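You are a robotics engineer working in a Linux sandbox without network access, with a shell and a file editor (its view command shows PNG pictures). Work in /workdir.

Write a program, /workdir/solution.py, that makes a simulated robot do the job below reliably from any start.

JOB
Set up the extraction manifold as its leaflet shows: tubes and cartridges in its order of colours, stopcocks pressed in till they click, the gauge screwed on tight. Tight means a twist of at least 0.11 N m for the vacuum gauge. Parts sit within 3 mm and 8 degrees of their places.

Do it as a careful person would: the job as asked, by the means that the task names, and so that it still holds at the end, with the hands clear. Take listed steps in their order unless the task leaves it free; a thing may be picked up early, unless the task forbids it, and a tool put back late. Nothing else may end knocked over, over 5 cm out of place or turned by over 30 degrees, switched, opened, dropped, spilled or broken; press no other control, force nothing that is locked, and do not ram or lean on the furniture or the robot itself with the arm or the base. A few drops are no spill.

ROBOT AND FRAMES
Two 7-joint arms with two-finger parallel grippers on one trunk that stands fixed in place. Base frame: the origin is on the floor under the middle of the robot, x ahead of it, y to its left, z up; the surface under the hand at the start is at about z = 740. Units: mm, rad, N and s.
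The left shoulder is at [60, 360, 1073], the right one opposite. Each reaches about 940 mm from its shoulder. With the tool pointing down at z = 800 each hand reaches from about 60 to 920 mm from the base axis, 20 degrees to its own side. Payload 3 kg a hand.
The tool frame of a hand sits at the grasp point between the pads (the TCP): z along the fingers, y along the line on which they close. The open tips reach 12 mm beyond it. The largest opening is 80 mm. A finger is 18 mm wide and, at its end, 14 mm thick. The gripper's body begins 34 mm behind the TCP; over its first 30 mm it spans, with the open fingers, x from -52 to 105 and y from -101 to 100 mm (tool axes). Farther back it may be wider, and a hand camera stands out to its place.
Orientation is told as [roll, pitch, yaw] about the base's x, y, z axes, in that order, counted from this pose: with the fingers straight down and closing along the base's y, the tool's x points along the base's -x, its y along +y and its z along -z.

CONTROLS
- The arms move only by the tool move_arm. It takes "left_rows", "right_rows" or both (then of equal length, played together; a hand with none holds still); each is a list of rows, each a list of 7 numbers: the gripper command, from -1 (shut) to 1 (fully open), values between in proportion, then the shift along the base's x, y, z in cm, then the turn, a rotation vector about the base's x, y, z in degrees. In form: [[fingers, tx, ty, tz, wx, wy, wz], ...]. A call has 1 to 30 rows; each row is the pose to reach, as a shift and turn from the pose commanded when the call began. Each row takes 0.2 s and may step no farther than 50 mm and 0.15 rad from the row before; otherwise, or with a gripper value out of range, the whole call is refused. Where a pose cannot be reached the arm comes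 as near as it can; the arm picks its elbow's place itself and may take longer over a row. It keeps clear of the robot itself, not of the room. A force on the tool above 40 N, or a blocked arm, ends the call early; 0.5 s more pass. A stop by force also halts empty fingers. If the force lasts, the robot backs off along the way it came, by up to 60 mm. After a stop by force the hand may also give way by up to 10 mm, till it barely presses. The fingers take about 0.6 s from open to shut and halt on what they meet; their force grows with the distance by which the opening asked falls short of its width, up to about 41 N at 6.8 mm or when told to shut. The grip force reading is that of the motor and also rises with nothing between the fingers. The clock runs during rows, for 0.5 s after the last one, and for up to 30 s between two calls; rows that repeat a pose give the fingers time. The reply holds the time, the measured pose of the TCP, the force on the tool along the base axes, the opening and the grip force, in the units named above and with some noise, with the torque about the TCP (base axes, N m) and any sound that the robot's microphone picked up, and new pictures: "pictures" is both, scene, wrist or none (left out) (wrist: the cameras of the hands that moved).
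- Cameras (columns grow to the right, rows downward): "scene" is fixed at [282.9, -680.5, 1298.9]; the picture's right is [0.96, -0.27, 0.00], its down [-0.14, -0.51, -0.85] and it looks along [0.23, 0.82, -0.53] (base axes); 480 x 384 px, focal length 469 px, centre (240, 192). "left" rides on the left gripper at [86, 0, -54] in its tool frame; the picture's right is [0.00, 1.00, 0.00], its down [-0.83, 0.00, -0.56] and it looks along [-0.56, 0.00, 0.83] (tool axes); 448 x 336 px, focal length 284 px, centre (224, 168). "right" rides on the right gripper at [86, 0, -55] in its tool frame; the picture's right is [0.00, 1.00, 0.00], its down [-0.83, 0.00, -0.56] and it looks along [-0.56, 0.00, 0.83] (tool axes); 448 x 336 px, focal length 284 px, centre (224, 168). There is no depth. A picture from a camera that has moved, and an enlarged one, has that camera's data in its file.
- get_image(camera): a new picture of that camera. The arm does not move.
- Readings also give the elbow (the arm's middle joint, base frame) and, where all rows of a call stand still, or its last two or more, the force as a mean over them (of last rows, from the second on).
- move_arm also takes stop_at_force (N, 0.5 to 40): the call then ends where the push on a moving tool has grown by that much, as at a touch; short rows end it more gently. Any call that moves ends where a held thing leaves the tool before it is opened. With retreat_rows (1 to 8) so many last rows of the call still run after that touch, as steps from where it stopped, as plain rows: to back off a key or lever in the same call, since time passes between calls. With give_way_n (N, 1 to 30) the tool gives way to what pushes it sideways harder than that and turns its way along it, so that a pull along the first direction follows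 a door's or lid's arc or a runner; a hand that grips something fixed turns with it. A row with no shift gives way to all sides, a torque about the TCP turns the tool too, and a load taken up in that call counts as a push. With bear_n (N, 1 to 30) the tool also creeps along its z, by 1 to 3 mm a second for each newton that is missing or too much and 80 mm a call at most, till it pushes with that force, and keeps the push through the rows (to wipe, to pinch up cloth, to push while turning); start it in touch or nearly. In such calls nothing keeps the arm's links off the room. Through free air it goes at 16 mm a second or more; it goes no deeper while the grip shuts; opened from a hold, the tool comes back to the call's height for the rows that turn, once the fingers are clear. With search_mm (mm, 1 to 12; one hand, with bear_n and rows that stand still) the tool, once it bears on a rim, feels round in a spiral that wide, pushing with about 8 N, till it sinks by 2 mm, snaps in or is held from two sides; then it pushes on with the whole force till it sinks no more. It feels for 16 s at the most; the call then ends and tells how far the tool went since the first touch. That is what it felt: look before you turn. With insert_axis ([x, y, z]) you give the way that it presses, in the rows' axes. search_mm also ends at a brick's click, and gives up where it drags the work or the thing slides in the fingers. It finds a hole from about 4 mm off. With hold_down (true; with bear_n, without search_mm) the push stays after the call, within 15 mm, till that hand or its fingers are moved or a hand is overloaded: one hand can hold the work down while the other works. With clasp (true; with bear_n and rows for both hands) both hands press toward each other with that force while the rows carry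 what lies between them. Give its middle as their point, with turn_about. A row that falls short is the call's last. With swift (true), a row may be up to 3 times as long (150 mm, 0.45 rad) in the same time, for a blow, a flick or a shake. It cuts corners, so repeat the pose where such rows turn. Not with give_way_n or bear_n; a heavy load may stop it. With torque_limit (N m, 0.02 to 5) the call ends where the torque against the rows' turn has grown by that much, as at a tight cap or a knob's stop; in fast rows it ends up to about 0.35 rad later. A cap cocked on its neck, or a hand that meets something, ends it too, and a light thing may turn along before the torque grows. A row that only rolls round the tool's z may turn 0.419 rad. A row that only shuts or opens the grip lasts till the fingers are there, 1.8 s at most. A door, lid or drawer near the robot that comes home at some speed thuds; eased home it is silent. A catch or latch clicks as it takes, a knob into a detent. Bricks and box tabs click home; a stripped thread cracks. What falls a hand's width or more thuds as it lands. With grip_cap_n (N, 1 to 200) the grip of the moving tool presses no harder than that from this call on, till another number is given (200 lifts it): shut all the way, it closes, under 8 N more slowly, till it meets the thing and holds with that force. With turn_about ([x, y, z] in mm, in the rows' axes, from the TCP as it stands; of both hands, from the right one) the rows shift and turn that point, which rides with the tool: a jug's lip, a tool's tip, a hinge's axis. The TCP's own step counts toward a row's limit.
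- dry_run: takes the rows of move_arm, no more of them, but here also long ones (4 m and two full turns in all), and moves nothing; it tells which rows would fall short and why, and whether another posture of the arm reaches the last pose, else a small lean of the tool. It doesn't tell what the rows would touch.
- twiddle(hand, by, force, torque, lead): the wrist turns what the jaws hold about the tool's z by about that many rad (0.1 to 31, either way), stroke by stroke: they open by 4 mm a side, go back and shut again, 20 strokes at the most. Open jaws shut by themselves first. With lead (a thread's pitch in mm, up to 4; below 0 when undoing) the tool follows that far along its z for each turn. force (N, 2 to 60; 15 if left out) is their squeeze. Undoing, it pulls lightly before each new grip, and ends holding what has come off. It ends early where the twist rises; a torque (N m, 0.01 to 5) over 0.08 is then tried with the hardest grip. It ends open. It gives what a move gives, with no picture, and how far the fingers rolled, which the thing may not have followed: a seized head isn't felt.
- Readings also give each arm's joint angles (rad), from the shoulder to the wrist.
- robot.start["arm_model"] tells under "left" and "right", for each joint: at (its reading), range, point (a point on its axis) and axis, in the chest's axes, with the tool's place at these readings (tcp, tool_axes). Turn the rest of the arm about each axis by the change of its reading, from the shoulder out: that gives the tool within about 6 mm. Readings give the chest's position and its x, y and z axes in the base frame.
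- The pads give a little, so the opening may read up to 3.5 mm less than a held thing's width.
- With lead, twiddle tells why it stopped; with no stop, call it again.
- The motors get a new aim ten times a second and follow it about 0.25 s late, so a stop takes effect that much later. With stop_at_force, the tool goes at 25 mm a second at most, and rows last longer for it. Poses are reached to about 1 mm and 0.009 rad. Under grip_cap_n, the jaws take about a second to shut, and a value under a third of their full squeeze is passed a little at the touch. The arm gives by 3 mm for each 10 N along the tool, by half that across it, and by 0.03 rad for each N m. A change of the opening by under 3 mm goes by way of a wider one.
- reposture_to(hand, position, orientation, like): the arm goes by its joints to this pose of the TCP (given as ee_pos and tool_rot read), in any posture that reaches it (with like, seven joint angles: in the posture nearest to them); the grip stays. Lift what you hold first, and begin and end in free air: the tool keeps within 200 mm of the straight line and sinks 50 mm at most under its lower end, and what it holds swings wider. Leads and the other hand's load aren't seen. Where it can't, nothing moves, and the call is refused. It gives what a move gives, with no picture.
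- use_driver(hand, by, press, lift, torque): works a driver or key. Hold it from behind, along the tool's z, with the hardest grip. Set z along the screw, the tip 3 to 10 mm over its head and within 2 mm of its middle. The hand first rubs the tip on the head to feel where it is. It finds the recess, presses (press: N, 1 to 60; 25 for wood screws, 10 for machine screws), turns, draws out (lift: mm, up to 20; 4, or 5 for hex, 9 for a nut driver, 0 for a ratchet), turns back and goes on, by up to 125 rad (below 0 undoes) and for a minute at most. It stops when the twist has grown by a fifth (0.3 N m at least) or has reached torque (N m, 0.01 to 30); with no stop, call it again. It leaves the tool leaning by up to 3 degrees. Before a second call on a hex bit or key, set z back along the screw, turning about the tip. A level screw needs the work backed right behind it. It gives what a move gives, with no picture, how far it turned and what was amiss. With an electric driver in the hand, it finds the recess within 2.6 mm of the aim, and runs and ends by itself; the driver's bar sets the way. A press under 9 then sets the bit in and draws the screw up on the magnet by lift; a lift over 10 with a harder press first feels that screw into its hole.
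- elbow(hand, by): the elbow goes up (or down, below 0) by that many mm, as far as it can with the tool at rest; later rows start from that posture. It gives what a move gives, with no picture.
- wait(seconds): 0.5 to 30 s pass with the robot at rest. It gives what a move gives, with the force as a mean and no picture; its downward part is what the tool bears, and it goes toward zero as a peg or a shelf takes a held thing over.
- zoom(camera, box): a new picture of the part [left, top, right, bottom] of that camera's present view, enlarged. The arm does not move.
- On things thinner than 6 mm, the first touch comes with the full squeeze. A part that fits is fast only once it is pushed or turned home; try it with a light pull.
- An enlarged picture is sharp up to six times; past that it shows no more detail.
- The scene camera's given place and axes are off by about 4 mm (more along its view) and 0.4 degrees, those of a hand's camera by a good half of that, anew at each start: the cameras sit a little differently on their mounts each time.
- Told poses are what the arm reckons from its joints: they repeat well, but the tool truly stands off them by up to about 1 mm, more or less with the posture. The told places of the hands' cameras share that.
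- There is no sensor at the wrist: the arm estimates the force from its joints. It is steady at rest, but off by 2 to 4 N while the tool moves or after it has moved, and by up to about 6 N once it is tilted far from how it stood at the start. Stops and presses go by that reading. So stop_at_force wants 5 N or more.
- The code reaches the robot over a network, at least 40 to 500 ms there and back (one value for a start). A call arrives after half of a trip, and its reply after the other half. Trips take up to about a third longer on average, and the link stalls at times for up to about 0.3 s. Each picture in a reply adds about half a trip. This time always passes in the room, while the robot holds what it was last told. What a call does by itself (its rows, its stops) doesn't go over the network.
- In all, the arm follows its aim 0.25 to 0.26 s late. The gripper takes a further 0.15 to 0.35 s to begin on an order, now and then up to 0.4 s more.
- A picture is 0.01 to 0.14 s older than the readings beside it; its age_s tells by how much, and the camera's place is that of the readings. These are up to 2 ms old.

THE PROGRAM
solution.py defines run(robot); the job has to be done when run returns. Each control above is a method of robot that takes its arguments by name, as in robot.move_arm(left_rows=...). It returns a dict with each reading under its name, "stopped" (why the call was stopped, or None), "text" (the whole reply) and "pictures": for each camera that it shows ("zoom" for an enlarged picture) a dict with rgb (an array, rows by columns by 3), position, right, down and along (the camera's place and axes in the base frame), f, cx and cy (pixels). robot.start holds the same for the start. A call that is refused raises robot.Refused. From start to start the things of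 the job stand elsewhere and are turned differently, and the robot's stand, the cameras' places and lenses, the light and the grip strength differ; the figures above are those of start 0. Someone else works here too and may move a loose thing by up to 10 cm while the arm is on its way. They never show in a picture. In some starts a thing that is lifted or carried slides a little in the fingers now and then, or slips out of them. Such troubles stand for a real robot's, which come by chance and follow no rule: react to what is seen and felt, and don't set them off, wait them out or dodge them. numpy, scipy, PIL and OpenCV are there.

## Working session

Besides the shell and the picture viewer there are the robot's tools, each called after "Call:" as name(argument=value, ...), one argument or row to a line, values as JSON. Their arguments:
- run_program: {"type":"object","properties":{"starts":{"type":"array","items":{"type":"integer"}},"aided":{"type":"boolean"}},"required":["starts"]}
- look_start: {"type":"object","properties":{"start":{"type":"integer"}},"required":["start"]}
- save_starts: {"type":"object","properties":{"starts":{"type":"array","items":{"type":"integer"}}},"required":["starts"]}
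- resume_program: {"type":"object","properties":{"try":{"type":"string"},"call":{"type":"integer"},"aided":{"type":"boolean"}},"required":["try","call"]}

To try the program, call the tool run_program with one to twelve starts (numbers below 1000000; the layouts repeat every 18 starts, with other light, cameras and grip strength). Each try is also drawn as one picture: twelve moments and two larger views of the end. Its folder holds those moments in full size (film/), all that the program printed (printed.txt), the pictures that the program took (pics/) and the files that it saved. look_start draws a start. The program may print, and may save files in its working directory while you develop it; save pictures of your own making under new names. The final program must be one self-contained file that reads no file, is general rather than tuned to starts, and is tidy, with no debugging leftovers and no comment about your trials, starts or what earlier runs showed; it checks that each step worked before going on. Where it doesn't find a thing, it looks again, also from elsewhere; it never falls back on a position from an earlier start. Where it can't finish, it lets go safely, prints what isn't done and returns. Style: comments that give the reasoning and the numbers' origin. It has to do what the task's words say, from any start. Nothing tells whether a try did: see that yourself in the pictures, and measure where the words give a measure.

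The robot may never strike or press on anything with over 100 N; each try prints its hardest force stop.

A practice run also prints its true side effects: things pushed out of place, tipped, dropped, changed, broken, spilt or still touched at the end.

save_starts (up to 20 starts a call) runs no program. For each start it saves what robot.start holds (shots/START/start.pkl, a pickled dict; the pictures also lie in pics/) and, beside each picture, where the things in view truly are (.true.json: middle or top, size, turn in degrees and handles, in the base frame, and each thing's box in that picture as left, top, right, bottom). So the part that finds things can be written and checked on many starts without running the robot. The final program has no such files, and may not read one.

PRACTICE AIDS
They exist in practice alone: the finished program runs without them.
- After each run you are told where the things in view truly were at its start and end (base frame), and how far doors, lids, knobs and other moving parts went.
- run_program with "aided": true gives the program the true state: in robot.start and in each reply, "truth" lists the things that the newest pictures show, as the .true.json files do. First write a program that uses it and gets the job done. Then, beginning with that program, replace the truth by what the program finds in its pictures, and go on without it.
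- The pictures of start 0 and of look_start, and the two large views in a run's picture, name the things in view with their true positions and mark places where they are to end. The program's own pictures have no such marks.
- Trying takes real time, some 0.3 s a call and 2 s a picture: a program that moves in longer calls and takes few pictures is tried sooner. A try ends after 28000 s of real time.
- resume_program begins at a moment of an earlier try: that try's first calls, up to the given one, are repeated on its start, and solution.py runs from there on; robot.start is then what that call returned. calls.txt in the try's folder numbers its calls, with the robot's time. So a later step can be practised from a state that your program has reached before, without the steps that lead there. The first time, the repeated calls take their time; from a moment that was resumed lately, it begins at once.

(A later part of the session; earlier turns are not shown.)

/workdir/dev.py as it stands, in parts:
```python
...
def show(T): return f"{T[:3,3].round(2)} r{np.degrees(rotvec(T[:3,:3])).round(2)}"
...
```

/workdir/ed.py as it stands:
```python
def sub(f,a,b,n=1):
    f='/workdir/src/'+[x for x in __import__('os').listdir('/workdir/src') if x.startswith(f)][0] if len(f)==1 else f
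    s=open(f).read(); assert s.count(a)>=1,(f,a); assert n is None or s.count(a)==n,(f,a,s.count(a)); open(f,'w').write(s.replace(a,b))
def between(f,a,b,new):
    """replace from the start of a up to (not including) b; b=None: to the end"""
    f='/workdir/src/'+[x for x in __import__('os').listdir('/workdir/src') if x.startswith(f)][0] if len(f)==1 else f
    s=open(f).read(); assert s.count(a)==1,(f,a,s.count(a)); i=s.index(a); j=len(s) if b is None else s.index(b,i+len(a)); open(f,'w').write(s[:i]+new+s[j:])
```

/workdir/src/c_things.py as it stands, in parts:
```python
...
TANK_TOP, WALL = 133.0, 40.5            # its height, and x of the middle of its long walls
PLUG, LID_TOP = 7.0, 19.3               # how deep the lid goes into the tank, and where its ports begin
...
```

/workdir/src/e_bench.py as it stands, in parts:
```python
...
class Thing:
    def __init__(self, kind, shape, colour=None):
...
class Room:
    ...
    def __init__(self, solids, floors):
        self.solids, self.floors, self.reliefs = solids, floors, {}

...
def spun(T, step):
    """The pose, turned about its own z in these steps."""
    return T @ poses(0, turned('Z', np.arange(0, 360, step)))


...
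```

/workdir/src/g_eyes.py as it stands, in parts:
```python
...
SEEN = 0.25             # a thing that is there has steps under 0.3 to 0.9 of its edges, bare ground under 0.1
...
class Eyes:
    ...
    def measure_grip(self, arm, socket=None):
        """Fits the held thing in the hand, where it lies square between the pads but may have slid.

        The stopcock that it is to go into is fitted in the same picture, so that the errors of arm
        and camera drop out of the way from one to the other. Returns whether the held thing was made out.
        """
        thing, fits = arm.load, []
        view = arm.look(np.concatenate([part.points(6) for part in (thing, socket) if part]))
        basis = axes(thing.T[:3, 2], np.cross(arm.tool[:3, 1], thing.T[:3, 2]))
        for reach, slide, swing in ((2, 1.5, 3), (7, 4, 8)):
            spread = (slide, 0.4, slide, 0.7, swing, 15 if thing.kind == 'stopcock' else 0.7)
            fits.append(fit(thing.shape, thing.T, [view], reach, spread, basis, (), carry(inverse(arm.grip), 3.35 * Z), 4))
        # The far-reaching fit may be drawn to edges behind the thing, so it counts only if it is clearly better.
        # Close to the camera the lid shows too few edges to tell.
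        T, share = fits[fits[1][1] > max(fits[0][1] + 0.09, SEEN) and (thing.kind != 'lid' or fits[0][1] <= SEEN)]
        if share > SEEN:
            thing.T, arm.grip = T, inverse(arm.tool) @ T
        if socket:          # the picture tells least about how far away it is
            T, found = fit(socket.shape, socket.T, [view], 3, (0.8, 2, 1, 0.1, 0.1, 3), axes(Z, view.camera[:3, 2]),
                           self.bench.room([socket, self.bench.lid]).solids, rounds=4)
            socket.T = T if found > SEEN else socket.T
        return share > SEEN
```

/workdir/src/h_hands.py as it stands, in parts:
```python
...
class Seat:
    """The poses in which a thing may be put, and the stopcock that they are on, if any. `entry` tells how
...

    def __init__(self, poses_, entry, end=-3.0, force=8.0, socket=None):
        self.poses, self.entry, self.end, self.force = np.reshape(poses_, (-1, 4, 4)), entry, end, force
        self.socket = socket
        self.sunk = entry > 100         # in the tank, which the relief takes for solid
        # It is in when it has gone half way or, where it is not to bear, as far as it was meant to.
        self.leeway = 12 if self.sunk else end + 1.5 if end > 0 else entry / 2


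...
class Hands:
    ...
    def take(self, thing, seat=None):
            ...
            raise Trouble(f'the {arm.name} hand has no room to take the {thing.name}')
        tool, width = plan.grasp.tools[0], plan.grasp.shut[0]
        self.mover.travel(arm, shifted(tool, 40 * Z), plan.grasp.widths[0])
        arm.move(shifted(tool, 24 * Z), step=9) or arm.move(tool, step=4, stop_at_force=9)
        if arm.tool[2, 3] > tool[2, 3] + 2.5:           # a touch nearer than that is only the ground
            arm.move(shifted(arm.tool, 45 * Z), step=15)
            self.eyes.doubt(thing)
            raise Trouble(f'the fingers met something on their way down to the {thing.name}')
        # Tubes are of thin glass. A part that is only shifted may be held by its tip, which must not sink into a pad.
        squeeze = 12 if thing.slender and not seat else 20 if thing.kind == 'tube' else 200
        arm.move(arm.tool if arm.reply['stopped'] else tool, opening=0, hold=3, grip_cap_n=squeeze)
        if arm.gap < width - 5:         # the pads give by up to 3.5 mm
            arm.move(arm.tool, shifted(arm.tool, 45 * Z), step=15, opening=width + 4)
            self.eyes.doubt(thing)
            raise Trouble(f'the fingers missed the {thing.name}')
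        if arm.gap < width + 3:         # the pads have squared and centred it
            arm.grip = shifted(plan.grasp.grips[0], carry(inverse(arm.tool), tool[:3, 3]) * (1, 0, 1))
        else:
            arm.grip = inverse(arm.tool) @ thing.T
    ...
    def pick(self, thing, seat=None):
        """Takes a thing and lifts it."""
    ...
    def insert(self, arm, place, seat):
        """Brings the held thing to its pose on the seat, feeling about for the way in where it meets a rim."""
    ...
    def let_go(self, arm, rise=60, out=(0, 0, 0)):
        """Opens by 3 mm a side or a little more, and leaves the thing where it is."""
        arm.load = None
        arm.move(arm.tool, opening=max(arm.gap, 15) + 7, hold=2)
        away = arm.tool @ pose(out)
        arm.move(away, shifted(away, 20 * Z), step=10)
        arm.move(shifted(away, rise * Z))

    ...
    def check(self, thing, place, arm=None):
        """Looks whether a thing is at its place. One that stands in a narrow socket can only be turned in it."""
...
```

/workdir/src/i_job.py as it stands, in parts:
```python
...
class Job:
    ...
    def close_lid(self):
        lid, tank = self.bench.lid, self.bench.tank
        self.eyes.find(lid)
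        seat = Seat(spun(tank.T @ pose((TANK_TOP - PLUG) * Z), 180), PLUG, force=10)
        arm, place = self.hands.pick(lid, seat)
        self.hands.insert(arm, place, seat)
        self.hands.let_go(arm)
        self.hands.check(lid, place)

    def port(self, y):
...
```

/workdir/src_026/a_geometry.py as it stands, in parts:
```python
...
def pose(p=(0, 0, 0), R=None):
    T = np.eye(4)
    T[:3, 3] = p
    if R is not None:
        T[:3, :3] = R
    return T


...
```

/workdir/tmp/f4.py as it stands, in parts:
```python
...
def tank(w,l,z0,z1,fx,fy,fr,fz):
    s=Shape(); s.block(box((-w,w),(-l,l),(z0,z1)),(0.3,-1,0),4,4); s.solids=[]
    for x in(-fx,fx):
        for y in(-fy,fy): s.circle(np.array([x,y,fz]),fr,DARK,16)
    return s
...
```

```bash
cd /workdir; grep -n "STEP close_lid" runs/028_start7/log.txt | head; awk '/STEP close_lid/{f=1} f{print; n++} n>60{exit}' runs/028_start7/log.txt | sed -E 's/ +/ /g; s/! move_arm \["?.?stopped in row ([0-9]+) \((left|right) hand\): the force on the tool changed by as much as was asked[^]]*(, .heard[^]]*)?\]/touch \1\3/' | cut -c1-200
```

```text
16:[29 67s] STEP close_lid state28 cpu 44 pics 19
[29 67s] STEP close_lid state28 cpu 44 pics 19
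[29 67s] PICK lid
[32 84s] measure lid [0.9] moved [-1. 2.3 -0.3] [ 0. -0. -0.] at [634. 388. 767.] tilt 0 ERR [-1.5 0.4 -0.2] ttilt 0 dyaw -0.5
[32 84s] grasp lid left cost 2.4 toolz [-0.14 -0. -0.99] w 24 axis [ 0.14 0. -0.99] at [-4.9 0. 35.2]
[37 92s] holds left p[633.7 388.7 826. ] z[-0.14 0. -0.99] F[0.0, 0.1, -2.0] gap 13.9 gf 31.0
[38 92s] grip lid [0.93, 0.93] slid [0.1 0. 0. ] [-0. 0. 0.] at [634. 389. 812.] tilt 0 ERR [-1. -0.3 -0.7] ttilt 0 dyaw -0.7 
[39 95s] ! move_arm ['stopped in row 7 (left hand): the held thing left the tool; the commanded pose is now the measured one']
[39 95s] TROUBLE <run_path>.Trouble: the lid slipped out of the fingers
[43 101s] measure lid [0.98] moved [1.3 2.7 0.1] [-0. -0. -2.] at [638. 383. 767.] tilt 0 ERR [ 0.1 -1.4 0.3] ttilt 0 dyaw -0.7
[47 108s] EXAMINE lid [0.95, 0.95, 0.95, 0.95, 0.95, 0.95, 0.95, 0.95] True p [638. 383. 746.] at [637. 383. 767.] tilt 0 ERR [-1.1 -0.9 0.4] ttilt 0 dyaw -0.8 
[47 108s] PICK lid
[49 113s] measure lid [0.88] moved [ 0. 0.7 -0.5] [ 0. 0. -0.] at [637. 384. 767.] tilt 0 ERR [-1.1 -0.3 -0.1] ttilt 0 dyaw -1.0
[49 113s] grasp lid left cost 2.4 toolz [-0.14 -0. -0.99] w 24 axis [ 0.14 0. -0.99] at [-4.9 0. 35.2]
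[54 122s] holds left p[636.3 384.3 826. ] z[-0.14 -0. -0.99] F[2.1, -1.0, -4.0] gap 13.9 gf 30.9
[55 122s] grip lid [0.96, 0.96] slid [0.1 0. 0.1] [-0. 0. 0.] at [637. 384. 812.] tilt 0 ERR [-1.4 0.2 -0.6] ttilt 0 dyaw -0.0 
[57 124s] grip lid [0.07, 0.41] slid [4.4 0.1 1.8] [-0. 2. 0.] at [594. 155. 912.] tilt 2 ERR [-4.7 -0.4 -1.3] ttilt 1 dyaw -1.3 
[59 128s] touch 8
[59 128s] lower lid off [ 0.6 -0.4 7.6] left p[602. 155. 913.3] z[-0.11 -0.01 -0.99] F[1.2, 0.1, -0.8] gap 13.9 gf 31.3
[61 128s] grip lid [0.08, 0.23] slid [0. 0. 0.] [0. 0. 0.] at [599. 155. 905.] tilt 0 ERR [-4.3 0.2 -2.1] ttilt 2 dyaw -0.9 
[63 132s] touch 9
[63 132s] lower lid off [-0.1 0. 7.8] left p[601.3 155.4 913.5] z[-0.11 -0.01 -0.99] F[0.2, 0.0, -0.9] gap 13.9 gf 30.9
[65 132s] grip lid [0.2, 0.2] slid [0. 0. 0.] [0. 0. 0.] at [599. 155. 905.] tilt 0 ERR [-4.4 0.3 -2.3] ttilt 2 dyaw -1.3 
[67 136s] touch 9
[67 136s] lower lid off [-0.2 -0.6 7.9] left p[603.3 154.7 913.6] z[-0.11 -0.01 -0.99] F[0.9, -1.4, -0.3] gap 13.9 gf 31.1
[69 137s] grip lid [0.09, 0.25] slid [0. 0. 0.] [0. 0. 0.] at [600. 155. 905.] tilt 0 ERR [-5.4 0.2 -1.7] ttilt 2 dyaw -0.4 
[71 140s] touch 9
[71 140s] lower lid off [-0.2 -0.7 6.6] left p[599.2 155.1 912.2] z[-0.11 -0.02 -0.99] F[-0.2, -1.0, 2.5] gap 13.9 gf 31.0
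[73 141s] grip lid [0.25, 0.25] slid [0. 0. 0.] [0. 0. 0.] at [596. 155. 904.] tilt 0 ERR [-5.1 0.2 -1.9] ttilt 2 dyaw -1.0 
[75 144s] touch 9
[75 144s] lower lid off [0.2 0.7 6.8] left p[602.4 157.6 912.5] z[-0.1 -0. -1. ] F[-0.3, -0.6, -0.6] gap 13.9 gf 30.8
[77 145s] grip lid [0.07, 0.2] slid [0. 0. 0.] [0. 0. 0.] at [599. 157. 904.] tilt 0 ERR [-4.6 0.1 -1.5] ttilt 2 dyaw -1.0 
[79 148s] touch 8
[79 148s] lower lid off [ 0.2 -0.8 7.5] left p[600.6 152.9 913.1] z[-0.11 -0.01 -0.99] F[1.3, -0.1, 1.6] gap 13.9 gf 31.6
[81 149s] grip lid [0.21, 0.2] slid [0. 0. 0.] [0. 0. 0.] at [597. 153. 904.] tilt 0 ERR [-5.2 -0.2 -2. ] ttilt 2 dyaw -1.0 
[83 153s] touch 9
[83 153s] lower lid off [0.6 0.4 6.7] left p[600.8 157.3 912.4] z[-0.1 -0. -0.99] F[-1.5, 0.4, -1.5] gap 13.9 gf 30.9
[85 154s] grip lid [0.24, 0.22] slid [0. 0. 0.] [0. 0. 0.] at [597. 156. 905.] tilt 0 ERR [-4.9 -0.7 -1.7] ttilt 2 dyaw -1.0 
[87 157s] touch 8
[87 157s] lower lid off [ 0.7 -0.2 8. ] left p[602.8 153.4 913.7] z[-0.1 -0.01 -1. ] F[0.5, 0.0, -0.2] gap 13.9 gf 30.6
[89 158s] grip lid [0.07, 0.21] slid [0. 0. 0.] [0. 0. 0.] at [600. 153. 904.] tilt 1 ERR [-4.4 -0.5 -2.2] ttilt 2 dyaw -1.0 
[91 161s] touch 9
[91 161s] lower lid off [ 0.6 -0.6 7.8] left p[605.6 154.7 913.5] z[-0.1 -0.01 -0.99] F[-1.8, 0.2, -1.2] gap 13.9 gf 30.8
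[93 162s] grip lid [0.02, 0.23] slid [0. 0. 0.] [0. 0. 0.] at [602. 155. 905.] tilt 0 ERR [-4.8 0.2 -2.3] ttilt 2 dyaw -0.4 
[95 166s] touch 10
[95 166s] lower lid off [ 0.6 -0.9 6.2] left p[598.3 154.8 911.9] z[-0.11 -0.02 -0.99] F[-0.2, -0.7, 1.5] gap 13.9 gf 31.3
[100 173s] measure lid [0.65] moved [ 1.3 -1.6 0.8] [-0. -0. 0.] at [600. 154. 895.] tilt 0 ERR [-0.4 -1.4 -2.4] ttilt 2 dyaw -0.9
[100 173s] STEP press_stopcock 29.0 state99 cpu 55 pics 37
[100 173s] SHIFT stopcock
[100 173s] PICK stopcock
[103 200s] locate stopcock [0.44, 0.2] True p [ 754. -145. 747.] at [ 760. -145. 745.] tilt 89 ERR [-0.2 -0.2 -1.1] ttilt 90
[103 200s] grasp stopcock right cost 3.3 toolz [-0.1 0.09 -0.99] w 36 axis [ 0.99 -0. 0.11] at [-12.1 -0. 7.2]
[108 211s] holds right p[ 757.8 -143.1 799.5] z[-0.11 0.09 -0.99] F[0.8, 1.0, -0.3] gap 23.3 gf 10.5
[111 223s] lower stopcock off [-0.8 -0. 1. ] right p[ 672.1 -279.1 757.3] z[-0.03 -0.14 -0.99] F[1.5, 0.2, 1.1] gap 23.3 gf 10.3
[116 230s] locate stopcock [0.44, 0.22] True p [ 677. -281. 749.] at [ 672. -275. 746.] tilt 91 ERR [-0.6 -0.9 -0. ] ttilt 90
[116 230s] PICK stopcock
[119 242s] locate stopcock [0.41, 0.16] True p [ 676. -281. 747.] at [ 673. -274. 745.] tilt 90 ERR [-0.1 -0.4 -0.6] ttilt 90
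[119 242s] grasp stopcock right cost 2.6 toolz [ 0.16 0.57 -0.81] w 24 axis [-0.81 -0. -0.59] at [10.9 -0. 20.1]
[124 252s] holds right p[ 673.8 -288.3 801.1] z[ 0.16 0.57 -0.81] F[-0.1, 0.5, 0.4] gap 13.0 gf 31.1
[125 252s] grip stopcock [0.51, 0.51] slid [-0.6 -0.2 0.4] [ 4. -0. 3.] at [ 672. -275. 789.] tilt 89 ERR [ 0.3 0.4 -0.9] ttilt 90 
[129 266s] ELBOW right planned/before/after z [1219. 1165. 1212.] [ 0.2 0.9 0.4 1.3 0.5 1.4 -2.1] tool off 0.6
[130 266s] grip stopcock [0.24, 0.25] slid [0. 0. 0.] [0. 0. 0.] at [603. 89. 921.] tilt 0 ERR [ 1.8 0.1 -0.2] ttilt 2 
```

```bash
cd /workdir; for s in 54 55 57 58 59 61 63 64 65 68 69 71; do echo "== $s"; awk '/STEP close_lid/{f=1} /STEP press_stop/{f=0} f' runs/025_start$s/log.txt | grep -E "grip lid|lower lid|measure lid" | sed -E 's/ +/ /g; s/ (left|right) p\[.*//; s/at \[[^]]*\]//' | cut -c1-150 | tail -7; done
```

```text
== 54
[152 434s] measure lid [0.88] moved [-0.5 0.1 0.3] [ 0. -0. -0.]  tilt 0 ERR [-0.4 0.2 0.8] ttilt 0 dyaw 0.0
[158 443s] grip lid [0.95, 0.95] slid [ 0.1 -0.1 -0. ] [ 0. -0. -0.]  tilt 0 ERR [-1.4 0.3 0.3] ttilt 0 dyaw 0.0 
[160 446s] grip lid [0.71, 0.71] slid [-0.2 0.1 0. ] [-0. -0. 0.]  tilt 0 ERR [-0.9 -0.6 0.1] ttilt 0 dyaw 0.2 
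[162 451s] lower lid off [ 0.2 -0.3 4.2]
[167 458s] measure lid [0.77] moved [0. 0.5 0.9] [ 0. 0. -0.]  tilt 0 ERR [0.3 0.2 0.2] ttilt 0 dyaw -0.4
== 55
[125 276s] measure lid [0.9] moved [-0.6 -0.2 0. ] [ 0. -0. 0.]  tilt 0 ERR [-0.8 -0.5 0.5] ttilt 0 dyaw 0.2
[131 285s] grip lid [0.84, 0.85] slid [0.4 0. 0.5] [ 0. -0. -0.]  tilt 1 ERR [-1.1 -0.6 -0.6] ttilt 0 dyaw 0.1 
[133 288s] grip lid [0.56, 0.55] slid [-0.1 0. 0. ] [-0. 0. 0.]  tilt 0 ERR [-0.9 -0.8 0.2] ttilt 0 dyaw -0.2 
[135 293s] lower lid off [ 0.5 -0.1 4.8]
[140 300s] measure lid [0.74] moved [-0.3 0. 0.8] [-0. 0. 0.]  tilt 0 ERR [-0.7 0.2 -0.5] ttilt 0 dyaw 0.3
== 57
[157 385s] measure lid [0.9] moved [ 0.5 -0.5 -1.4] [ 0. -0. 0.]  tilt 0 ERR [ 0.1 -0.7 0.9] ttilt 0 dyaw 0.5
[163 395s] grip lid [0.72, 0.72] slid [0.1 0. 0.3] [-0. 0. 0.]  tilt 1 ERR [ 0. -1. 0.1] ttilt 0 dyaw 0.4 
[167 408s] grip lid [0.91, 0.91] slid [-0.2 -0. 0.2] [ 0. -0. 0.]  tilt 1 ERR [ 0.3 -0.1 -0.1] ttilt 1 dyaw -0.6 
[169 413s] lower lid off [ 0.5 -0.2 3.8]
[176 431s] measure lid [0.9] moved [ 0.1 -0.8 0.5] [-0. 0. 0.]  tilt 0 ERR [-0.1 -1. 0.2] ttilt 0 dyaw -0.0
== 58
[170 452s] measure lid [0.86] moved [-1.2 0.6 0.6] [ 0. -0. -0.]  tilt 0 ERR [-0.3 0.3 1.1] ttilt 0 dyaw -0.1
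[176 462s] grip lid [0.93, 0.94] slid [-0. 0.1 0.3] [-0. -0. -0.]  tilt 0 ERR [-0.3 0.1 -0.5] ttilt 0 dyaw 0.0 
[178 466s] grip lid [0.82, 0.82] slid [-0. 0. 0.] [ 0. -0. 0.]  tilt 0 ERR [-0. -0.5 -0.2] ttilt 0 dyaw -0.4 
[180 472s] lower lid off [0.9 0.9 4. ]
[185 481s] measure lid [0.86] moved [0.8 0.4 0.5] [ 0. -0. 0.]  tilt 0 ERR [-0.1 -0.2 0.5] ttilt 0 dyaw -0.1
== 59
[214 495s] measure lid [0.85] moved [ 0.5 -0.2 0.3] [-0. 0. -0.]  tilt 0 ERR [ 0.7 -0.3 0.9] ttilt 0 dyaw 0.1
[220 503s] grip lid [0.83, 0.84] slid [0.8 0. 0.3] [ 0. 1. -0.]  tilt 0 ERR [ 0.7 -0.4 -0.3] ttilt 0 dyaw 0.1 
[222 506s] grip lid [0.68, 0.68] slid [-0.3 0.1 0.1] [-0. -0. 0.]  tilt 0 ERR [ 1. 0.1 -0. ] ttilt 0 dyaw 0.2 
[224 510s] lower lid off [-0.1 0. 3.8]
[229 518s] measure lid [0.8] moved [-0.7 -0.5 0.7] [-0. -0. 0.]  tilt 0 ERR [ 0.6 -0.4 0.7] ttilt 0 dyaw 0.3
== 61
[126 264s] measure lid [0.9] moved [-1.4 0.2 0.2] [ 0. -0. 0.]  tilt 0 ERR [-0.8 0.7 0.5] ttilt 0 dyaw 0.1
[132 272s] grip lid [0.92, 0.91] slid [-0.1 0.1 0.3] [ 0. -0. -0.]  tilt 0 ERR [-0.3 0.5 -0. ] ttilt 1 dyaw -0.1 
[134 274s] grip lid [0.65, 0.65] slid [-0.2 0. 0. ] [-0. 0. 0.]  tilt 0 ERR [-0.7 -0.3 0.2] ttilt 0 dyaw 0.1 
[136 278s] lower lid off [0.1 0. 3.9]
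[141 286s] measure lid [0.91] moved [0.4 0.3 0.5] [0. 0. 0.]  tilt 0 ERR [ 0.1 -0. -0.2] ttilt 0 dyaw 0.0
== 63
[131 323s] measure lid [0.92] moved [-0.6 1. 0.1] [-0. -0. -0.]  tilt 0 ERR [-0.4 0.7 0.6] ttilt 0 dyaw -0.0
[137 333s] grip lid [0.97, 0.97] slid [-0.1 -0. -0. ] [ 0. -0. -0.]  tilt 0 ERR [-0.5 -0.1 -0.5] ttilt 0 dyaw -0.1 
[139 336s] grip lid [0.8, 0.8] slid [ 0.2 -0. 0.1] [ 0. 0. -0.]  tilt 0 ERR [-1. -0.4 0.5] ttilt 0 dyaw -0.1 
[141 341s] lower lid off [0.4 0.4 3.4]
[146 350s] measure lid [0.95] moved [0.9 0.2 0.3] [ 0. -0. 0.]  tilt 0 ERR [-0.2 -0.1 0.4] ttilt 0 dyaw 0.2
== 64
[180 429s] measure lid [0.91] moved [-2. -0.3 0.2] [-0. 0. 0.]  tilt 0 ERR [ 0.4 -0. 0.6] ttilt 0 dyaw 0.0
[186 438s] grip lid [0.85, 0.85] slid [-0.2 0. 0. ] [ 0. 0. -0.]  tilt 0 ERR [ 0.8 -0.2 0.2] ttilt 0 dyaw 0.3 
[188 441s] grip lid [0.94, 0.94] slid [-0.1 -0. 0.1] [-0. -0. -0.]  tilt 1 ERR [0.9 0.2 0.6] ttilt 0 dyaw 0.5 
[190 445s] lower lid off [0.2 0.6 4.3]
[195 453s] measure lid [0.86] moved [-0.2 0.5 0.7] [0. 0. 0.]  tilt 0 ERR [-0.3 0.3 0.1] ttilt 0 dyaw 0.0
== 65
[131 283s] measure lid [0.13] moved [0. 0. 0.] [0. 0. 0.]  tilt 0 ERR [85.8 -4.4 0.7] ttilt 0 dyaw 1.0
[134 288s] measure lid [0.95] moved [1.1 0.3 0.1] [ 0. 0. -1.]  tilt 0 ERR [ 0.4 -1.2 0.5] ttilt 0 dyaw 0.1
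[136 297s] measure lid [0.92] moved [-0.3 0.5 0.2] [ 0. -0. 0.]  tilt 0 ERR [ 0.1 -0.7 0.7] ttilt 0 dyaw 0.1
[142 307s] grip lid [0.94, 0.94] slid [0.8 0. 0.2] [-0. -0. 0.]  tilt 0 ERR [ 0.5 -0.3 -0.7] ttilt 0 dyaw 0.4 
[144 311s] grip lid [0.7, 0.7] slid [-0. -0. -0.] [ 0. 0. -0.]  tilt 0 ERR [-0.2 0.2 -0.2] ttilt 1 dyaw 0.1 
[146 315s] lower lid off [0.2 0.3 3.4]
[151 324s] measure lid [0.84] moved [-0.3 0.6 0.6] [0. 0. 0.]  tilt 0 ERR [-0.7 0.2 0.4] ttilt 0 dyaw 0.1
== 68
[167 393s] measure lid [0.96] moved [ 2.7 -1.9 0. ] [-0. -0. 0.]  tilt 0 ERR [0.9 0.3 0.5] ttilt 0 dyaw -0.1
[173 402s] grip lid [0.87, 0.87] slid [-0.2 0.1 0.2] [-0. 0. -0.]  tilt 0 ERR [ 0.4 0.2 -0.1] ttilt 0 dyaw 0.1 
[175 406s] grip lid [0.76, 0.76] slid [-0.1 0. -0. ] [-0. -0. -0.]  tilt 0 ERR [0.9 0.3 0. ] ttilt 0 dyaw 0.5 
[177 410s] lower lid off [ 0.7 -0.8 3.8]
[184 428s] measure lid [0.86] moved [-0.7 -1.5 0.6] [-0. 0. 0.]  tilt 0 ERR [-1.1 -0.5 -0.1] ttilt 0 dyaw -0.2
== 69
[129 311s] measure lid [0.12] moved [0. 0. 0.] [0. 0. 0.]  tilt 0 ERR [56.8 -0.3 0.4] ttilt 0 dyaw 1.1
[132 316s] measure lid [0.89] moved [-0.9 -1.1 0.3] [-0. 0. -1.]  tilt 0 ERR [0.1 0.2 0.7] ttilt 0 dyaw 0.3
[134 323s] measure lid [0.84] moved [-0.3 0.1 0.3] [-0. -0. -0.]  tilt 0 ERR [-0.2 0.3 1.1] ttilt 0 dyaw 0.1
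[140 333s] grip lid [0.9, 0.28] slid [ 0.7 -0. 0.3] [ 0. 0. -0.]  tilt 0 ERR [-0.8 0.5 0.1] ttilt 0 dyaw 0.2 
[142 337s] grip lid [0.31, 0.22] slid [0.1 0. 0.1] [-0. 0. 0.]  tilt 0 ERR [-0.6 -0.2 1.6] ttilt 0 dyaw -0.0 
[144 343s] lower lid off [-0.1 -0.3 4.4]
[149 351s] measure lid [0.76] moved [ 0.6 -0.5 0.8] [-0. -0. -0.]  tilt 0 ERR [-0.3 -0.5 0.3] ttilt 0 dyaw -0.1
== 71
[187 441s] measure lid [0.84] moved [-0.5 -1.3 0. ] [ 0. -0. -0.]  tilt 0 ERR [-0.6 -0.4 0.5] ttilt 0 dyaw -0.1
[193 452s] grip lid [0.43, 0.74] slid [ 0.7 -0.1 0.4] [ 0. -0. 0.]  tilt 0 ERR [-0.7 -1. -0.2] ttilt 0 dyaw -0.0 
[195 456s] grip lid [0.74, 0.74] slid [-0. 0.1 0.2] [-0. -0. -0.]  tilt 0 ERR [-0.8 -0.4 -0.2] ttilt 0 dyaw 0.0 
[197 460s] lower lid off [0.3 0.1 3.8]
[202 468s] measure lid [0.86] moved [0.4 0.6 0.6] [0. 0. 0.]  tilt 0 ERR [-0.4 0. 0. ] ttilt 0 dyaw -0.1
```

```bash
cd /workdir; for d in runs/02[0-358]_*; do n=$(grep -c "slipped out" $d/log.txt 2>/dev/null); t=$(grep -c "TEST DROP" $d/log.txt); l=$(tail -1 $d/log.txt | cut -c1-14); echo "$d slips $n forced $t $l $(grep -o "the [a-z ]* slipped" $d/log.txt | sed 's/the //;s/ slipped//' | tr '\n' ',')"; done; cat tmp/drop.py
```

```text
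runs/020_start0 slips 0 forced 0 [425 943s] TRO 
runs/020_start12 slips 3 forced 0 [685 1554s]    yellow cartridge,red cartridge,gauge,
runs/020_start15 slips 0 forced 0  
runs/020_start2 slips 0 forced 0 [681 1483s]    
runs/021_start13 slips 0 forced 0  
runs/021_start19 slips 0 forced 0  
runs/021_start21 slips 1 forced 0  lid,
runs/021_start22 slips 1 forced 0  stopcock,
runs/021_start24 slips 0 forced 0  
runs/021_start25 slips 0 forced 0 [483 1295s]    
runs/021_start34 slips 1 forced 0  red cartridge,
runs/021_start5 slips 0 forced 0  
runs/022_start5 slips 0 forced 0 [241 549s] aim 
runs/023_start20 slips 0 forced 0 [345 745s] TRO 
runs/023_start23 slips 1 forced 0 [597 1329s] TR stopcock,
runs/023_start26 slips 0 forced 0 [697 1956s]    
runs/023_start31 slips 0 forced 0 [294 712s] TRO 
runs/023_start39 slips 0 forced 0 [436 1100s]    
runs/023_start40 slips 1 forced 0 [132 314s] TRO stopcock,
runs/023_start42 slips 0 forced 0 [205 498s]     
runs/023_start52 slips 0 forced 0 [557 1331s]    
runs/025_start54 slips 0 forced 0 [612 1796s]    
runs/025_start55 slips 0 forced 0 [548 1397s]    
runs/025_start57 slips 0 forced 0 [615 1692s]    
runs/025_start58 slips 1 forced 0 [551 1519s] TR stopcock,
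runs/025_start59 slips 0 forced 0 [591 1488s]    
runs/025_start61 slips 0 forced 0 [526 1384s]    
runs/025_start63 slips 0 forced 0 [517 1445s]    
runs/025_start64 slips 1 forced 0 [555 1394s]    stopcock,
runs/025_start65 slips 0 forced 0 [519 1332s]    
runs/025_start68 slips 0 forced 0 [570 1511s]    
runs/025_start69 slips 0 forced 0 [535 1511s]    
runs/025_start71 slips 0 forced 0 [599 1503s]    
runs/028_start1 slips 12 forced 0 [1050 3024s] T yellow cartridge,yellow cartridge,gauge,stopcock,stopcock,stopcock,stopcock,stopcock,stopcock,blue cartridge,green cartridge,red cartridge,
runs/028_start10 slips 8 forced 0 [568 2422s] TR stopcock,stopcock,stopcock,green cartridge,green cartridge,red cartridge,red cartridge,gauge,
runs/028_start13 slips 7 forced 0 [592 1793s] TR stopcock,blue cartridge,stopcock,stopcock,stopcock,yellow cartridge,gauge,
runs/028_start7 slips 9 forced 0 [956 2086s] TR lid,stopcock,stopcock,red cartridge,stopcock,yellow cartridge,green cartridge,red cartridge,gauge,
# forced drops in mid-travel, for practising the recovery
_rnd=np.random.default_rng(); D.dropped={}; D.fresh=None
def _plan(robot):
    k=int(abs(robot.start['right_ee_pos'][0])*10+abs(robot.start['left_ee_pos'][1])*10)
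    return k
@wrap(Hands,'pick')
def _(f,self,thing,*a,**k):
    r=f(self,thing,*a,**k); D.fresh=thing if D.dropped.get(id(thing),0)<D.quota.get(thing.kind,0) and _rnd.random()<D.chance.get(thing.kind,1) else None; return r
@wrap(Mover,'glide')
def _(f,self,arm,goal,opening=None):
    th=arm.load
    if th is None or th is not D.fresh: return f(self,arm,goal,opening)
    D.fresh=None; D.dropped[id(th)]=D.dropped.get(id(th),0)+1
    points=np.concatenate([HAND,finger_skin(arm.gap),carry(arm.grip,th.skin)])
    path=route(arm,goal,self.bench.room([th]).relief(12),points)
    if not path: return f(self,arm,goal,opening)
    n=min(int(_rnd.integers(1,4)),len(path)-1); before=[t for t in self.arms[0].robot.get_image(camera='scene').get('truth',[])]
    arm.move(*path[:n]); T=th.T; arm.load=None; g=arm.gap
    arm.move(*(path[n:n+2] or [arm.tool]),opening=g+9,hold=1); arm.move(shifted(arm.tool,40*Z)); arm.move(arm.tool,opening=0,hold=3)
    key={'tube':'collection'}.get(th.kind,th.kind); now=arm.robot.get_image(camera='scene').get('truth',[])
    new=[t for t in now if all(np.linalg.norm(np.subtract(t['centre'],u['centre']))>4 for u in before if u['name']==t['name'])]
    log('TESTDROP',th.name,f'{n}/{len(path)} from',(carry(T,th.core)-self.bench.tray.T[:3,3]).round(),'tilt',round(angle(T[:3,2],Z)),'->',[(t['name'].split()[-1],carry(inverse(self.bench.tray.T),t['centre']).round().tolist(),t['tilt']) for t in new])
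    th.T=T; th.lose(); raise Trouble(f'the {th.name} slipped out of the fingers')
@wrap(Job,'attempt')
def _(f,self,step,*a):
    D.depth+=1
    try: return f(self,step,*a)
    except Trouble as e:
        if D.depth>1: raise
        log('GAVEUP',step.__name__); _print('GAVEUP',step.__name__)
        try: self.hands.recover()
        except Exception: pass
    finally: D.depth-=1
D.depth=0; TRIES=4
Job.review=lambda self:(_ for _ in ()).throw(Trouble('test over'))
```

```bash
cd /workdir; python - <<'E'
from ed import *
sub('h',"""        # Tubes are of thin glass. A part that is only shifted may be held by its tip, which must not sink into a pad.
        squeeze = 12 if thing.slender and not seat else 20 if thing.kind == 'tube' else 200
""","""        # Tubes are of thin glass. A part that is held by its two ends must not sink into a pad with its tip.
        endwise = thing.slender and abs(thing.T[:3, 2] @ tool[:3, 1]) > 0.9
        squeeze = 15 if endwise else 20 if thing.kind == 'tube' else 200
""")
sub('h',"""    def __init__(self, poses_, entry, end=-3.0, force=8.0, socket=None):""","""    def __init__(self, poses_, entry, end=-3.0, force=8.0, socket=None, leeway=None):""")
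sub('h',"""self.leeway = 12 if self.sunk else end + 1.5 if end > 0 else entry / 2""","""self.leeway = leeway or (12 if self.sunk else end + 1.5 if end > 0 else entry / 2)""")
sub('i',"""        seat = Seat(spun(tank.T @ pose((TANK_TOP - PLUG) * Z), 180), PLUG, force=10)
        arm, place = self.hands.pick(lid, seat)
        self.hands.insert(arm, place, seat)
        self.hands.let_go(arm)
        self.hands.check(lid, place)
""","""        # With one edge caught on the rim, its middle stays half of the plug's depth too high.
        seat = Seat(spun(tank.T @ pose((TANK_TOP - PLUG) * Z), 180), PLUG, force=10, leeway=PLUG / 2 - 0.8)
        arm, place = self.hands.pick(lid, seat)
        self.hands.insert(arm, place, seat)
        self.hands.let_go(arm)
        self.hands.check(lid, place)
""")
sub('g',"""        # Close to the camera the lid shows too few edges to tell.
        T, share = fits[fits[1][1] > max(fits[0][1] + 0.09, SEEN) and (thing.kind != 'lid' or fits[0][1] <= SEEN)]
""","""        # The lid has so few edges, and the tank's rim under it such like ones, that most of its own must show.
        T, share = fits[fits[1][1] > max(fits[0][1] + 0.09, 0.7 if thing.kind == 'lid' else SEEN)]
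""")
E
for s in 1 10 13 7; do echo "=== $s"; grep -E "TESTDROP|TROUBLE|GAVEUP" runs/028_start$s/log.txt | grep -v "slipped out" | sed -E 's/<run_path>.Trouble: //; s/ +/ /g; s/\.0//g' | cut -c1-170; done
```

```text
=== 1
[60 180s] TESTDROP yellow cartridge 7/13 from [ 1. -312. 122.] tilt 88 -> [('tube', [63, -282, 50], 0), ('cartridge', [4, -336, 11], 92), ('tube', [63, -324, 50], 0), ('c
[182 507s] TESTDROP stopcock 7/9 from [ 88. -482. 22.] tilt 91 -> [('stopcock', [93, -513, -0], 90)]
[283 738s] TESTDROP stopcock 1/5 from [ 8. 71. 203.] tilt 2 -> [('stopcock', [-8, 18, 156], 75)]
[391 1069s] TESTDROP stopcock 13/27 from [ -52. -265. 117.] tilt 73 -> [('stopcock', [-93, -248, 6], 90)]
[454 1231s] TESTDROP stopcock 5/16 from [ 6. -56. 197.] tilt 2 -> [('stopcock', [2, -41, 156], 38)]
[812 2410s] TESTDROP blue cartridge 1/17 from [ -48. -368. 56.] tilt 82 -> [('cartridge', [-72, -309, 13], 80)]
[908 2653s] TESTDROP green cartridge 17/21 from [-20. -66. 222.] tilt 19 -> [('cartridge', [-34, -26, 152], 92), ('tank', [6, -28, 66], 0)]
[957 2793s] TESTDROP red cartridge 10/23 from [-58. 77. 209.] tilt 57 -> [('cartridge', [-114, 53, 9], 88)]
[1050 3024s] TROUBLE test over
=== 10
[39 106s] TROUBLE no hand has room to take the stopcock
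[40 138s] TROUBLE no hand has room to take the stopcock
[41 162s] TROUBLE no hand has room to take the stopcock
[42 186s] TROUBLE no hand has room to take the stopcock
[42 186s] GAVEUP free
[43 210s] TROUBLE no hand has room to take the stopcock
[44 241s] TROUBLE no hand has room to take the stopcock
[45 265s] TROUBLE no hand has room to take the stopcock
[46 289s] TROUBLE no hand has room to take the stopcock
[46 289s] GAVEUP free
[47 312s] TROUBLE no hand has room to take the stopcock
[48 344s] TROUBLE no hand has room to take the stopcock
[49 368s] TROUBLE no hand has room to take the stopcock
[50 393s] TROUBLE no hand has room to take the stopcock
[50 393s] GAVEUP free
[51 418s] TROUBLE no hand has room to take the stopcock
[52 449s] TROUBLE no hand has room to take the stopcock
[53 473s] TROUBLE no hand has room to take the stopcock
[54 499s] TROUBLE no hand has room to take the stopcock
[54 499s] GAVEUP free
[55 526s] TROUBLE no hand has room to take the stopcock
[56 557s] TROUBLE no hand has room to take the stopcock
[57 582s] TROUBLE no hand has room to take the stopcock
[58 606s] TROUBLE no hand has room to take the stopcock
[58 606s] GAVEUP free
[59 628s] TROUBLE no hand has room to take the stopcock
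[60 659s] TROUBLE no hand has room to take the stopcock
[61 684s] TROUBLE no hand has room to take the stopcock
[62 707s] TROUBLE no hand has room to take the stopcock
[62 707s] GAVEUP free
[63 733s] TROUBLE no hand has room to take the stopcock
[64 764s] TROUBLE no hand has room to take the stopcock
[65 789s] TROUBLE no hand has room to take the stopcock
[66 814s] TROUBLE no hand has room to take the stopcock
[66 814s] GAVEUP free
[67 838s] TROUBLE no hand has room to take the stopcock
[68 869s] TROUBLE no hand has room to take the stopcock
[69 895s] TROUBLE no hand has room to take the stopcock
[70 922s] TROUBLE no hand has room to take the stopcock
[70 922s] GAVEUP free
[71 949s] TROUBLE no hand has room to take the stopcock
[72 980s] TROUBLE no hand has room to take the stopcock
[73 1006s] TROUBLE no hand has room to take the stopcock
[74 1031s] TROUBLE no hand has room to take the stopcock
[74 1031s] GAVEUP free
[146 1193s] TESTDROP stopcock 5/6 from [ 1. 29. 179.] tilt 0 -> [('stopcock', [-4, 28, 154], 0)]
[194 1303s] TESTDROP stopcock 6/26 from [-152. -136. 79.] tilt 59 -> [('stopcock', [-127, -100, 6], 90), ('tank', [1, -29, 66], 0)]
[261 1474s] TESTDROP stopcock 2/9 from [ 80. -389. 46.] tilt 90 -> [('cartridge', [86, -436, 4], 88), ('stopcock', [65, -389, 0], 90)]
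[323 1625s] TROUBLE no hand has room to take the stopcock
[324 1631s] TROUBLE no hand has room to take the stopcock
[325 1639s] TROUBLE no hand has room to take the stopcock
[326 1648s] TROUBLE no hand has room to take the stopcock
[326 1648s] GAVEUP press_stopcock
[327 1655s] TROUBLE no hand has room to take the yellow cartridge
[328 1670s] TROUBLE no hand has room to take the yellow cartridge
[329 1687s] TROUBLE no hand has room to take the yellow cartridge
[330 1698s] TROUBLE no hand has room to take the yellow cartridge
[330 1698s] GAVEUP plug_cartridge
[367 1839s] TESTDROP green cartridge 2/18 from [ 95. -423. 58.] tilt 84 -> [('cartridge', [8, -422, 4], 88)]
[425 2022s] TESTDROP red cartridge 6/18 from [-130. -209. 108.] tilt 73 -> [('cartridge', [-80, -202, 9], 88), ('tank', [1, -29, 66], 0)]
[473 2164s] TROUBLE Traceback (most recent call last):
[474 2165s] TROUBLE Traceback (most recent call last):
[475 2166s] TROUBLE Traceback (most recent call last):
[476 2168s] TROUBLE Traceback (most recent call last):
[476 2168s] GAVEUP plug_cartridge
[492 2199s] TESTDROP gauge 8/8 from [ 1. -146. 95.] tilt 0 -> [('gauge', [0, -251, 20], 90), ('tank', [1, -29, 66], 0)]
[519 2284s] TROUBLE the gauge is nowhere to be seen
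[543 2352s] TROUBLE the gauge is nowhere to be seen
[567 2421s] TROUBLE the gauge is nowhere to be seen
[567 2421s] GAVEUP set_gauge
[568 2422s] TROUBLE test over
=== 13
[42 140s] TESTDROP stopcock 4/13 from [ -91. -107. 105.] tilt 91 -> [('stopcock', [-95, -121, 5], 90)]
[148 450s] TESTDROP stopcock 16/25 from [ 17. -196. 159.] tilt 49 -> [('stopcock', [14, -182, 5], 90), ('tank', [10, -32, 66], 0)]
[177 534s] TESTDROP stopcock 11/22 from [ -24. -235. 110.] tilt 56 -> [('stopcock', [-21, -227, 33], 90)]
[219 669s] TESTDROP stopcock 4/20 from [-167. -184. 77.] tilt 66 -> [('cartridge', [-191, -128, 10], 92), ('stopcock', [-180, -148, 5], 90)]
[318 965s] TROUBLE no hand has room to take the stopcock
[319 975s] TROUBLE no hand has room to take the stopcock
[320 986s] TROUBLE no hand has room to take the stopcock
[321 995s] TROUBLE no hand has room to take the stopcock
[321 995s] GAVEUP press_stopcock
[322 1004s] TROUBLE no hand has room to take the stopcock
[323 1014s] TROUBLE no hand has room to take the stopcock
[324 1024s] TROUBLE no hand has room to take the stopcock
[325 1035s] TROUBLE no hand has room to take the stopcock
[325 1035s] GAVEUP press_stopcock
[326 1044s] TROUBLE no hand has room to take the stopcock
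[327 1052s] TROUBLE no hand has room to take the stopcock
[328 1061s] TROUBLE no hand has room to take the stopcock
[329 1072s] TROUBLE no hand has room to take the stopcock
[329 1072s] GAVEUP press_stopcock
[346 1116s] TESTDROP yellow cartridge 14/25 from [ -85. -100. 152.] tilt 48 -> [('cartridge', [-85, -99, 8], 88)]
[372 1176s] TROUBLE Traceback (most recent call last):
[373 1177s] TROUBLE Traceback (most recent call last):
[374 1179s] TROUBLE Traceback (most recent call last):
[375 1180s] TROUBLE Traceback (most recent call last):
[375 1180s] GAVEUP plug_cartridge
[376 1181s] TROUBLE Traceback (most recent call last):
[377 1182s] TROUBLE Traceback (most recent call last):
[378 1184s] TROUBLE Traceback (most recent call last):
[379 1185s] TROUBLE Traceback (most recent call last):
[379 1185s] GAVEUP plug_cartridge
[430 1334s] TROUBLE the blue cartridge is nowhere to be seen
[477 1471s] TROUBLE the blue cartridge is nowhere to be seen
[523 1604s] TROUBLE the blue cartridge is nowhere to be seen
[569 1737s] TROUBLE the blue cartridge is nowhere to be seen
[569 1737s] GAVEUP plug_cartridge
[585 1770s] TESTDROP gauge 11/16 from [ -45. -205. 79.] tilt 4 -> [('gauge', [-39, -194, 46], 4)]
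[589 1776s] TROUBLE no hand has room to take the gauge
[590 1781s] TROUBLE no hand has room to take the gauge
[591 1787s] TROUBLE no hand has room to take the gauge
[591 1787s] GAVEUP set_gauge
[592 1793s] TROUBLE test over
=== 7
[169 354s] TESTDROP stopcock 6/31 from [-185. -193. 45.] tilt 103 -> [('stopcock', [-157, -232, 5], 90)]
[234 505s] TESTDROP stopcock 2/15 from [-185. -257. 51.] tilt 90 -> [('stopcock', [-168, -249, 5], 90)]
[320 737s] TESTDROP red cartridge 6/11 from [ 110. -391. 37.] tilt 98 -> [('cartridge', [93, -394, 2], 88)]
[373 854s] TESTDROP stopcock 5/13 from [ 2. -74. 197.] tilt 1 -> [('lid', [-100, -28, 94], 53), ('tube', [62, -283, 49], 0), ('tube', [62, -199, 49], 0), ('stopcock', [-6
[399 923s] TROUBLE the stopcock does not sit square in the fingers
[412 955s] TROUBLE the stopcock is not where it should be
[412 955s] GAVEUP press_stopcock
[428 983s] TESTDROP yellow cartridge 1/25 from [-140. -132. 119.] tilt 89 -> [('cartridge', [-133, -113, 8], 88), ('tank', [2, -30, 66], 0)]
[461 1054s] TROUBLE the yellow cartridge is not where it should be
[611 1351s] TROUBLE no hand can get there to look
[697 1532s] TROUBLE no hand can get there to look
[697 1532s] GAVEUP plug_cartridge
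[712 1556s] TESTDROP green cartridge 5/28 from [ -54. -291. 80.] tilt 87 -> [('cartridge', [-80, -237, 8], 88)]
[748 1642s] TROUBLE the green cartridge is not where it should be
[843 1816s] TROUBLE the left hand was stopped on its way: stopped in row 12 (left hand): the force on the tool passed its limit at 42 N (the readings are from after the s
[853 1845s] TROUBLE no hand can get there to look
[853 1845s] GAVEUP plug_cartridge
[878 1944s] TROUBLE the right hand has no room to take the red cartridge
[879 1952s] TROUBLE no hand has room to take the red cartridge
[880 1966s] TROUBLE no hand has room to take the red cartridge
[880 1966s] GAVEUP plug_cartridge
[881 1977s] TROUBLE Traceback (most recent call last):
[882 1978s] TROUBLE Traceback (most recent call last):
[883 1979s] TROUBLE Traceback (most recent call last):
[884 1980s] TROUBLE Traceback (most recent call last):
[884 1980s] GAVEUP plug_cartridge
[885 1982s] TROUBLE no hand can get there
[886 1984s] TROUBLE no hand can get there
[887 1986s] TROUBLE no hand can get there
[888 1987s] TROUBLE no hand can get there
[888 1987s] GAVEUP click_again
[904 2015s] TESTDROP gauge 1/11 from [-172. 188. 62.] tilt 1 -> [('carrier', [-31, 201, 56], 0), ('gauge', [-148, 143, 16], 0)]
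[956 2086s] TROUBLE test over
```

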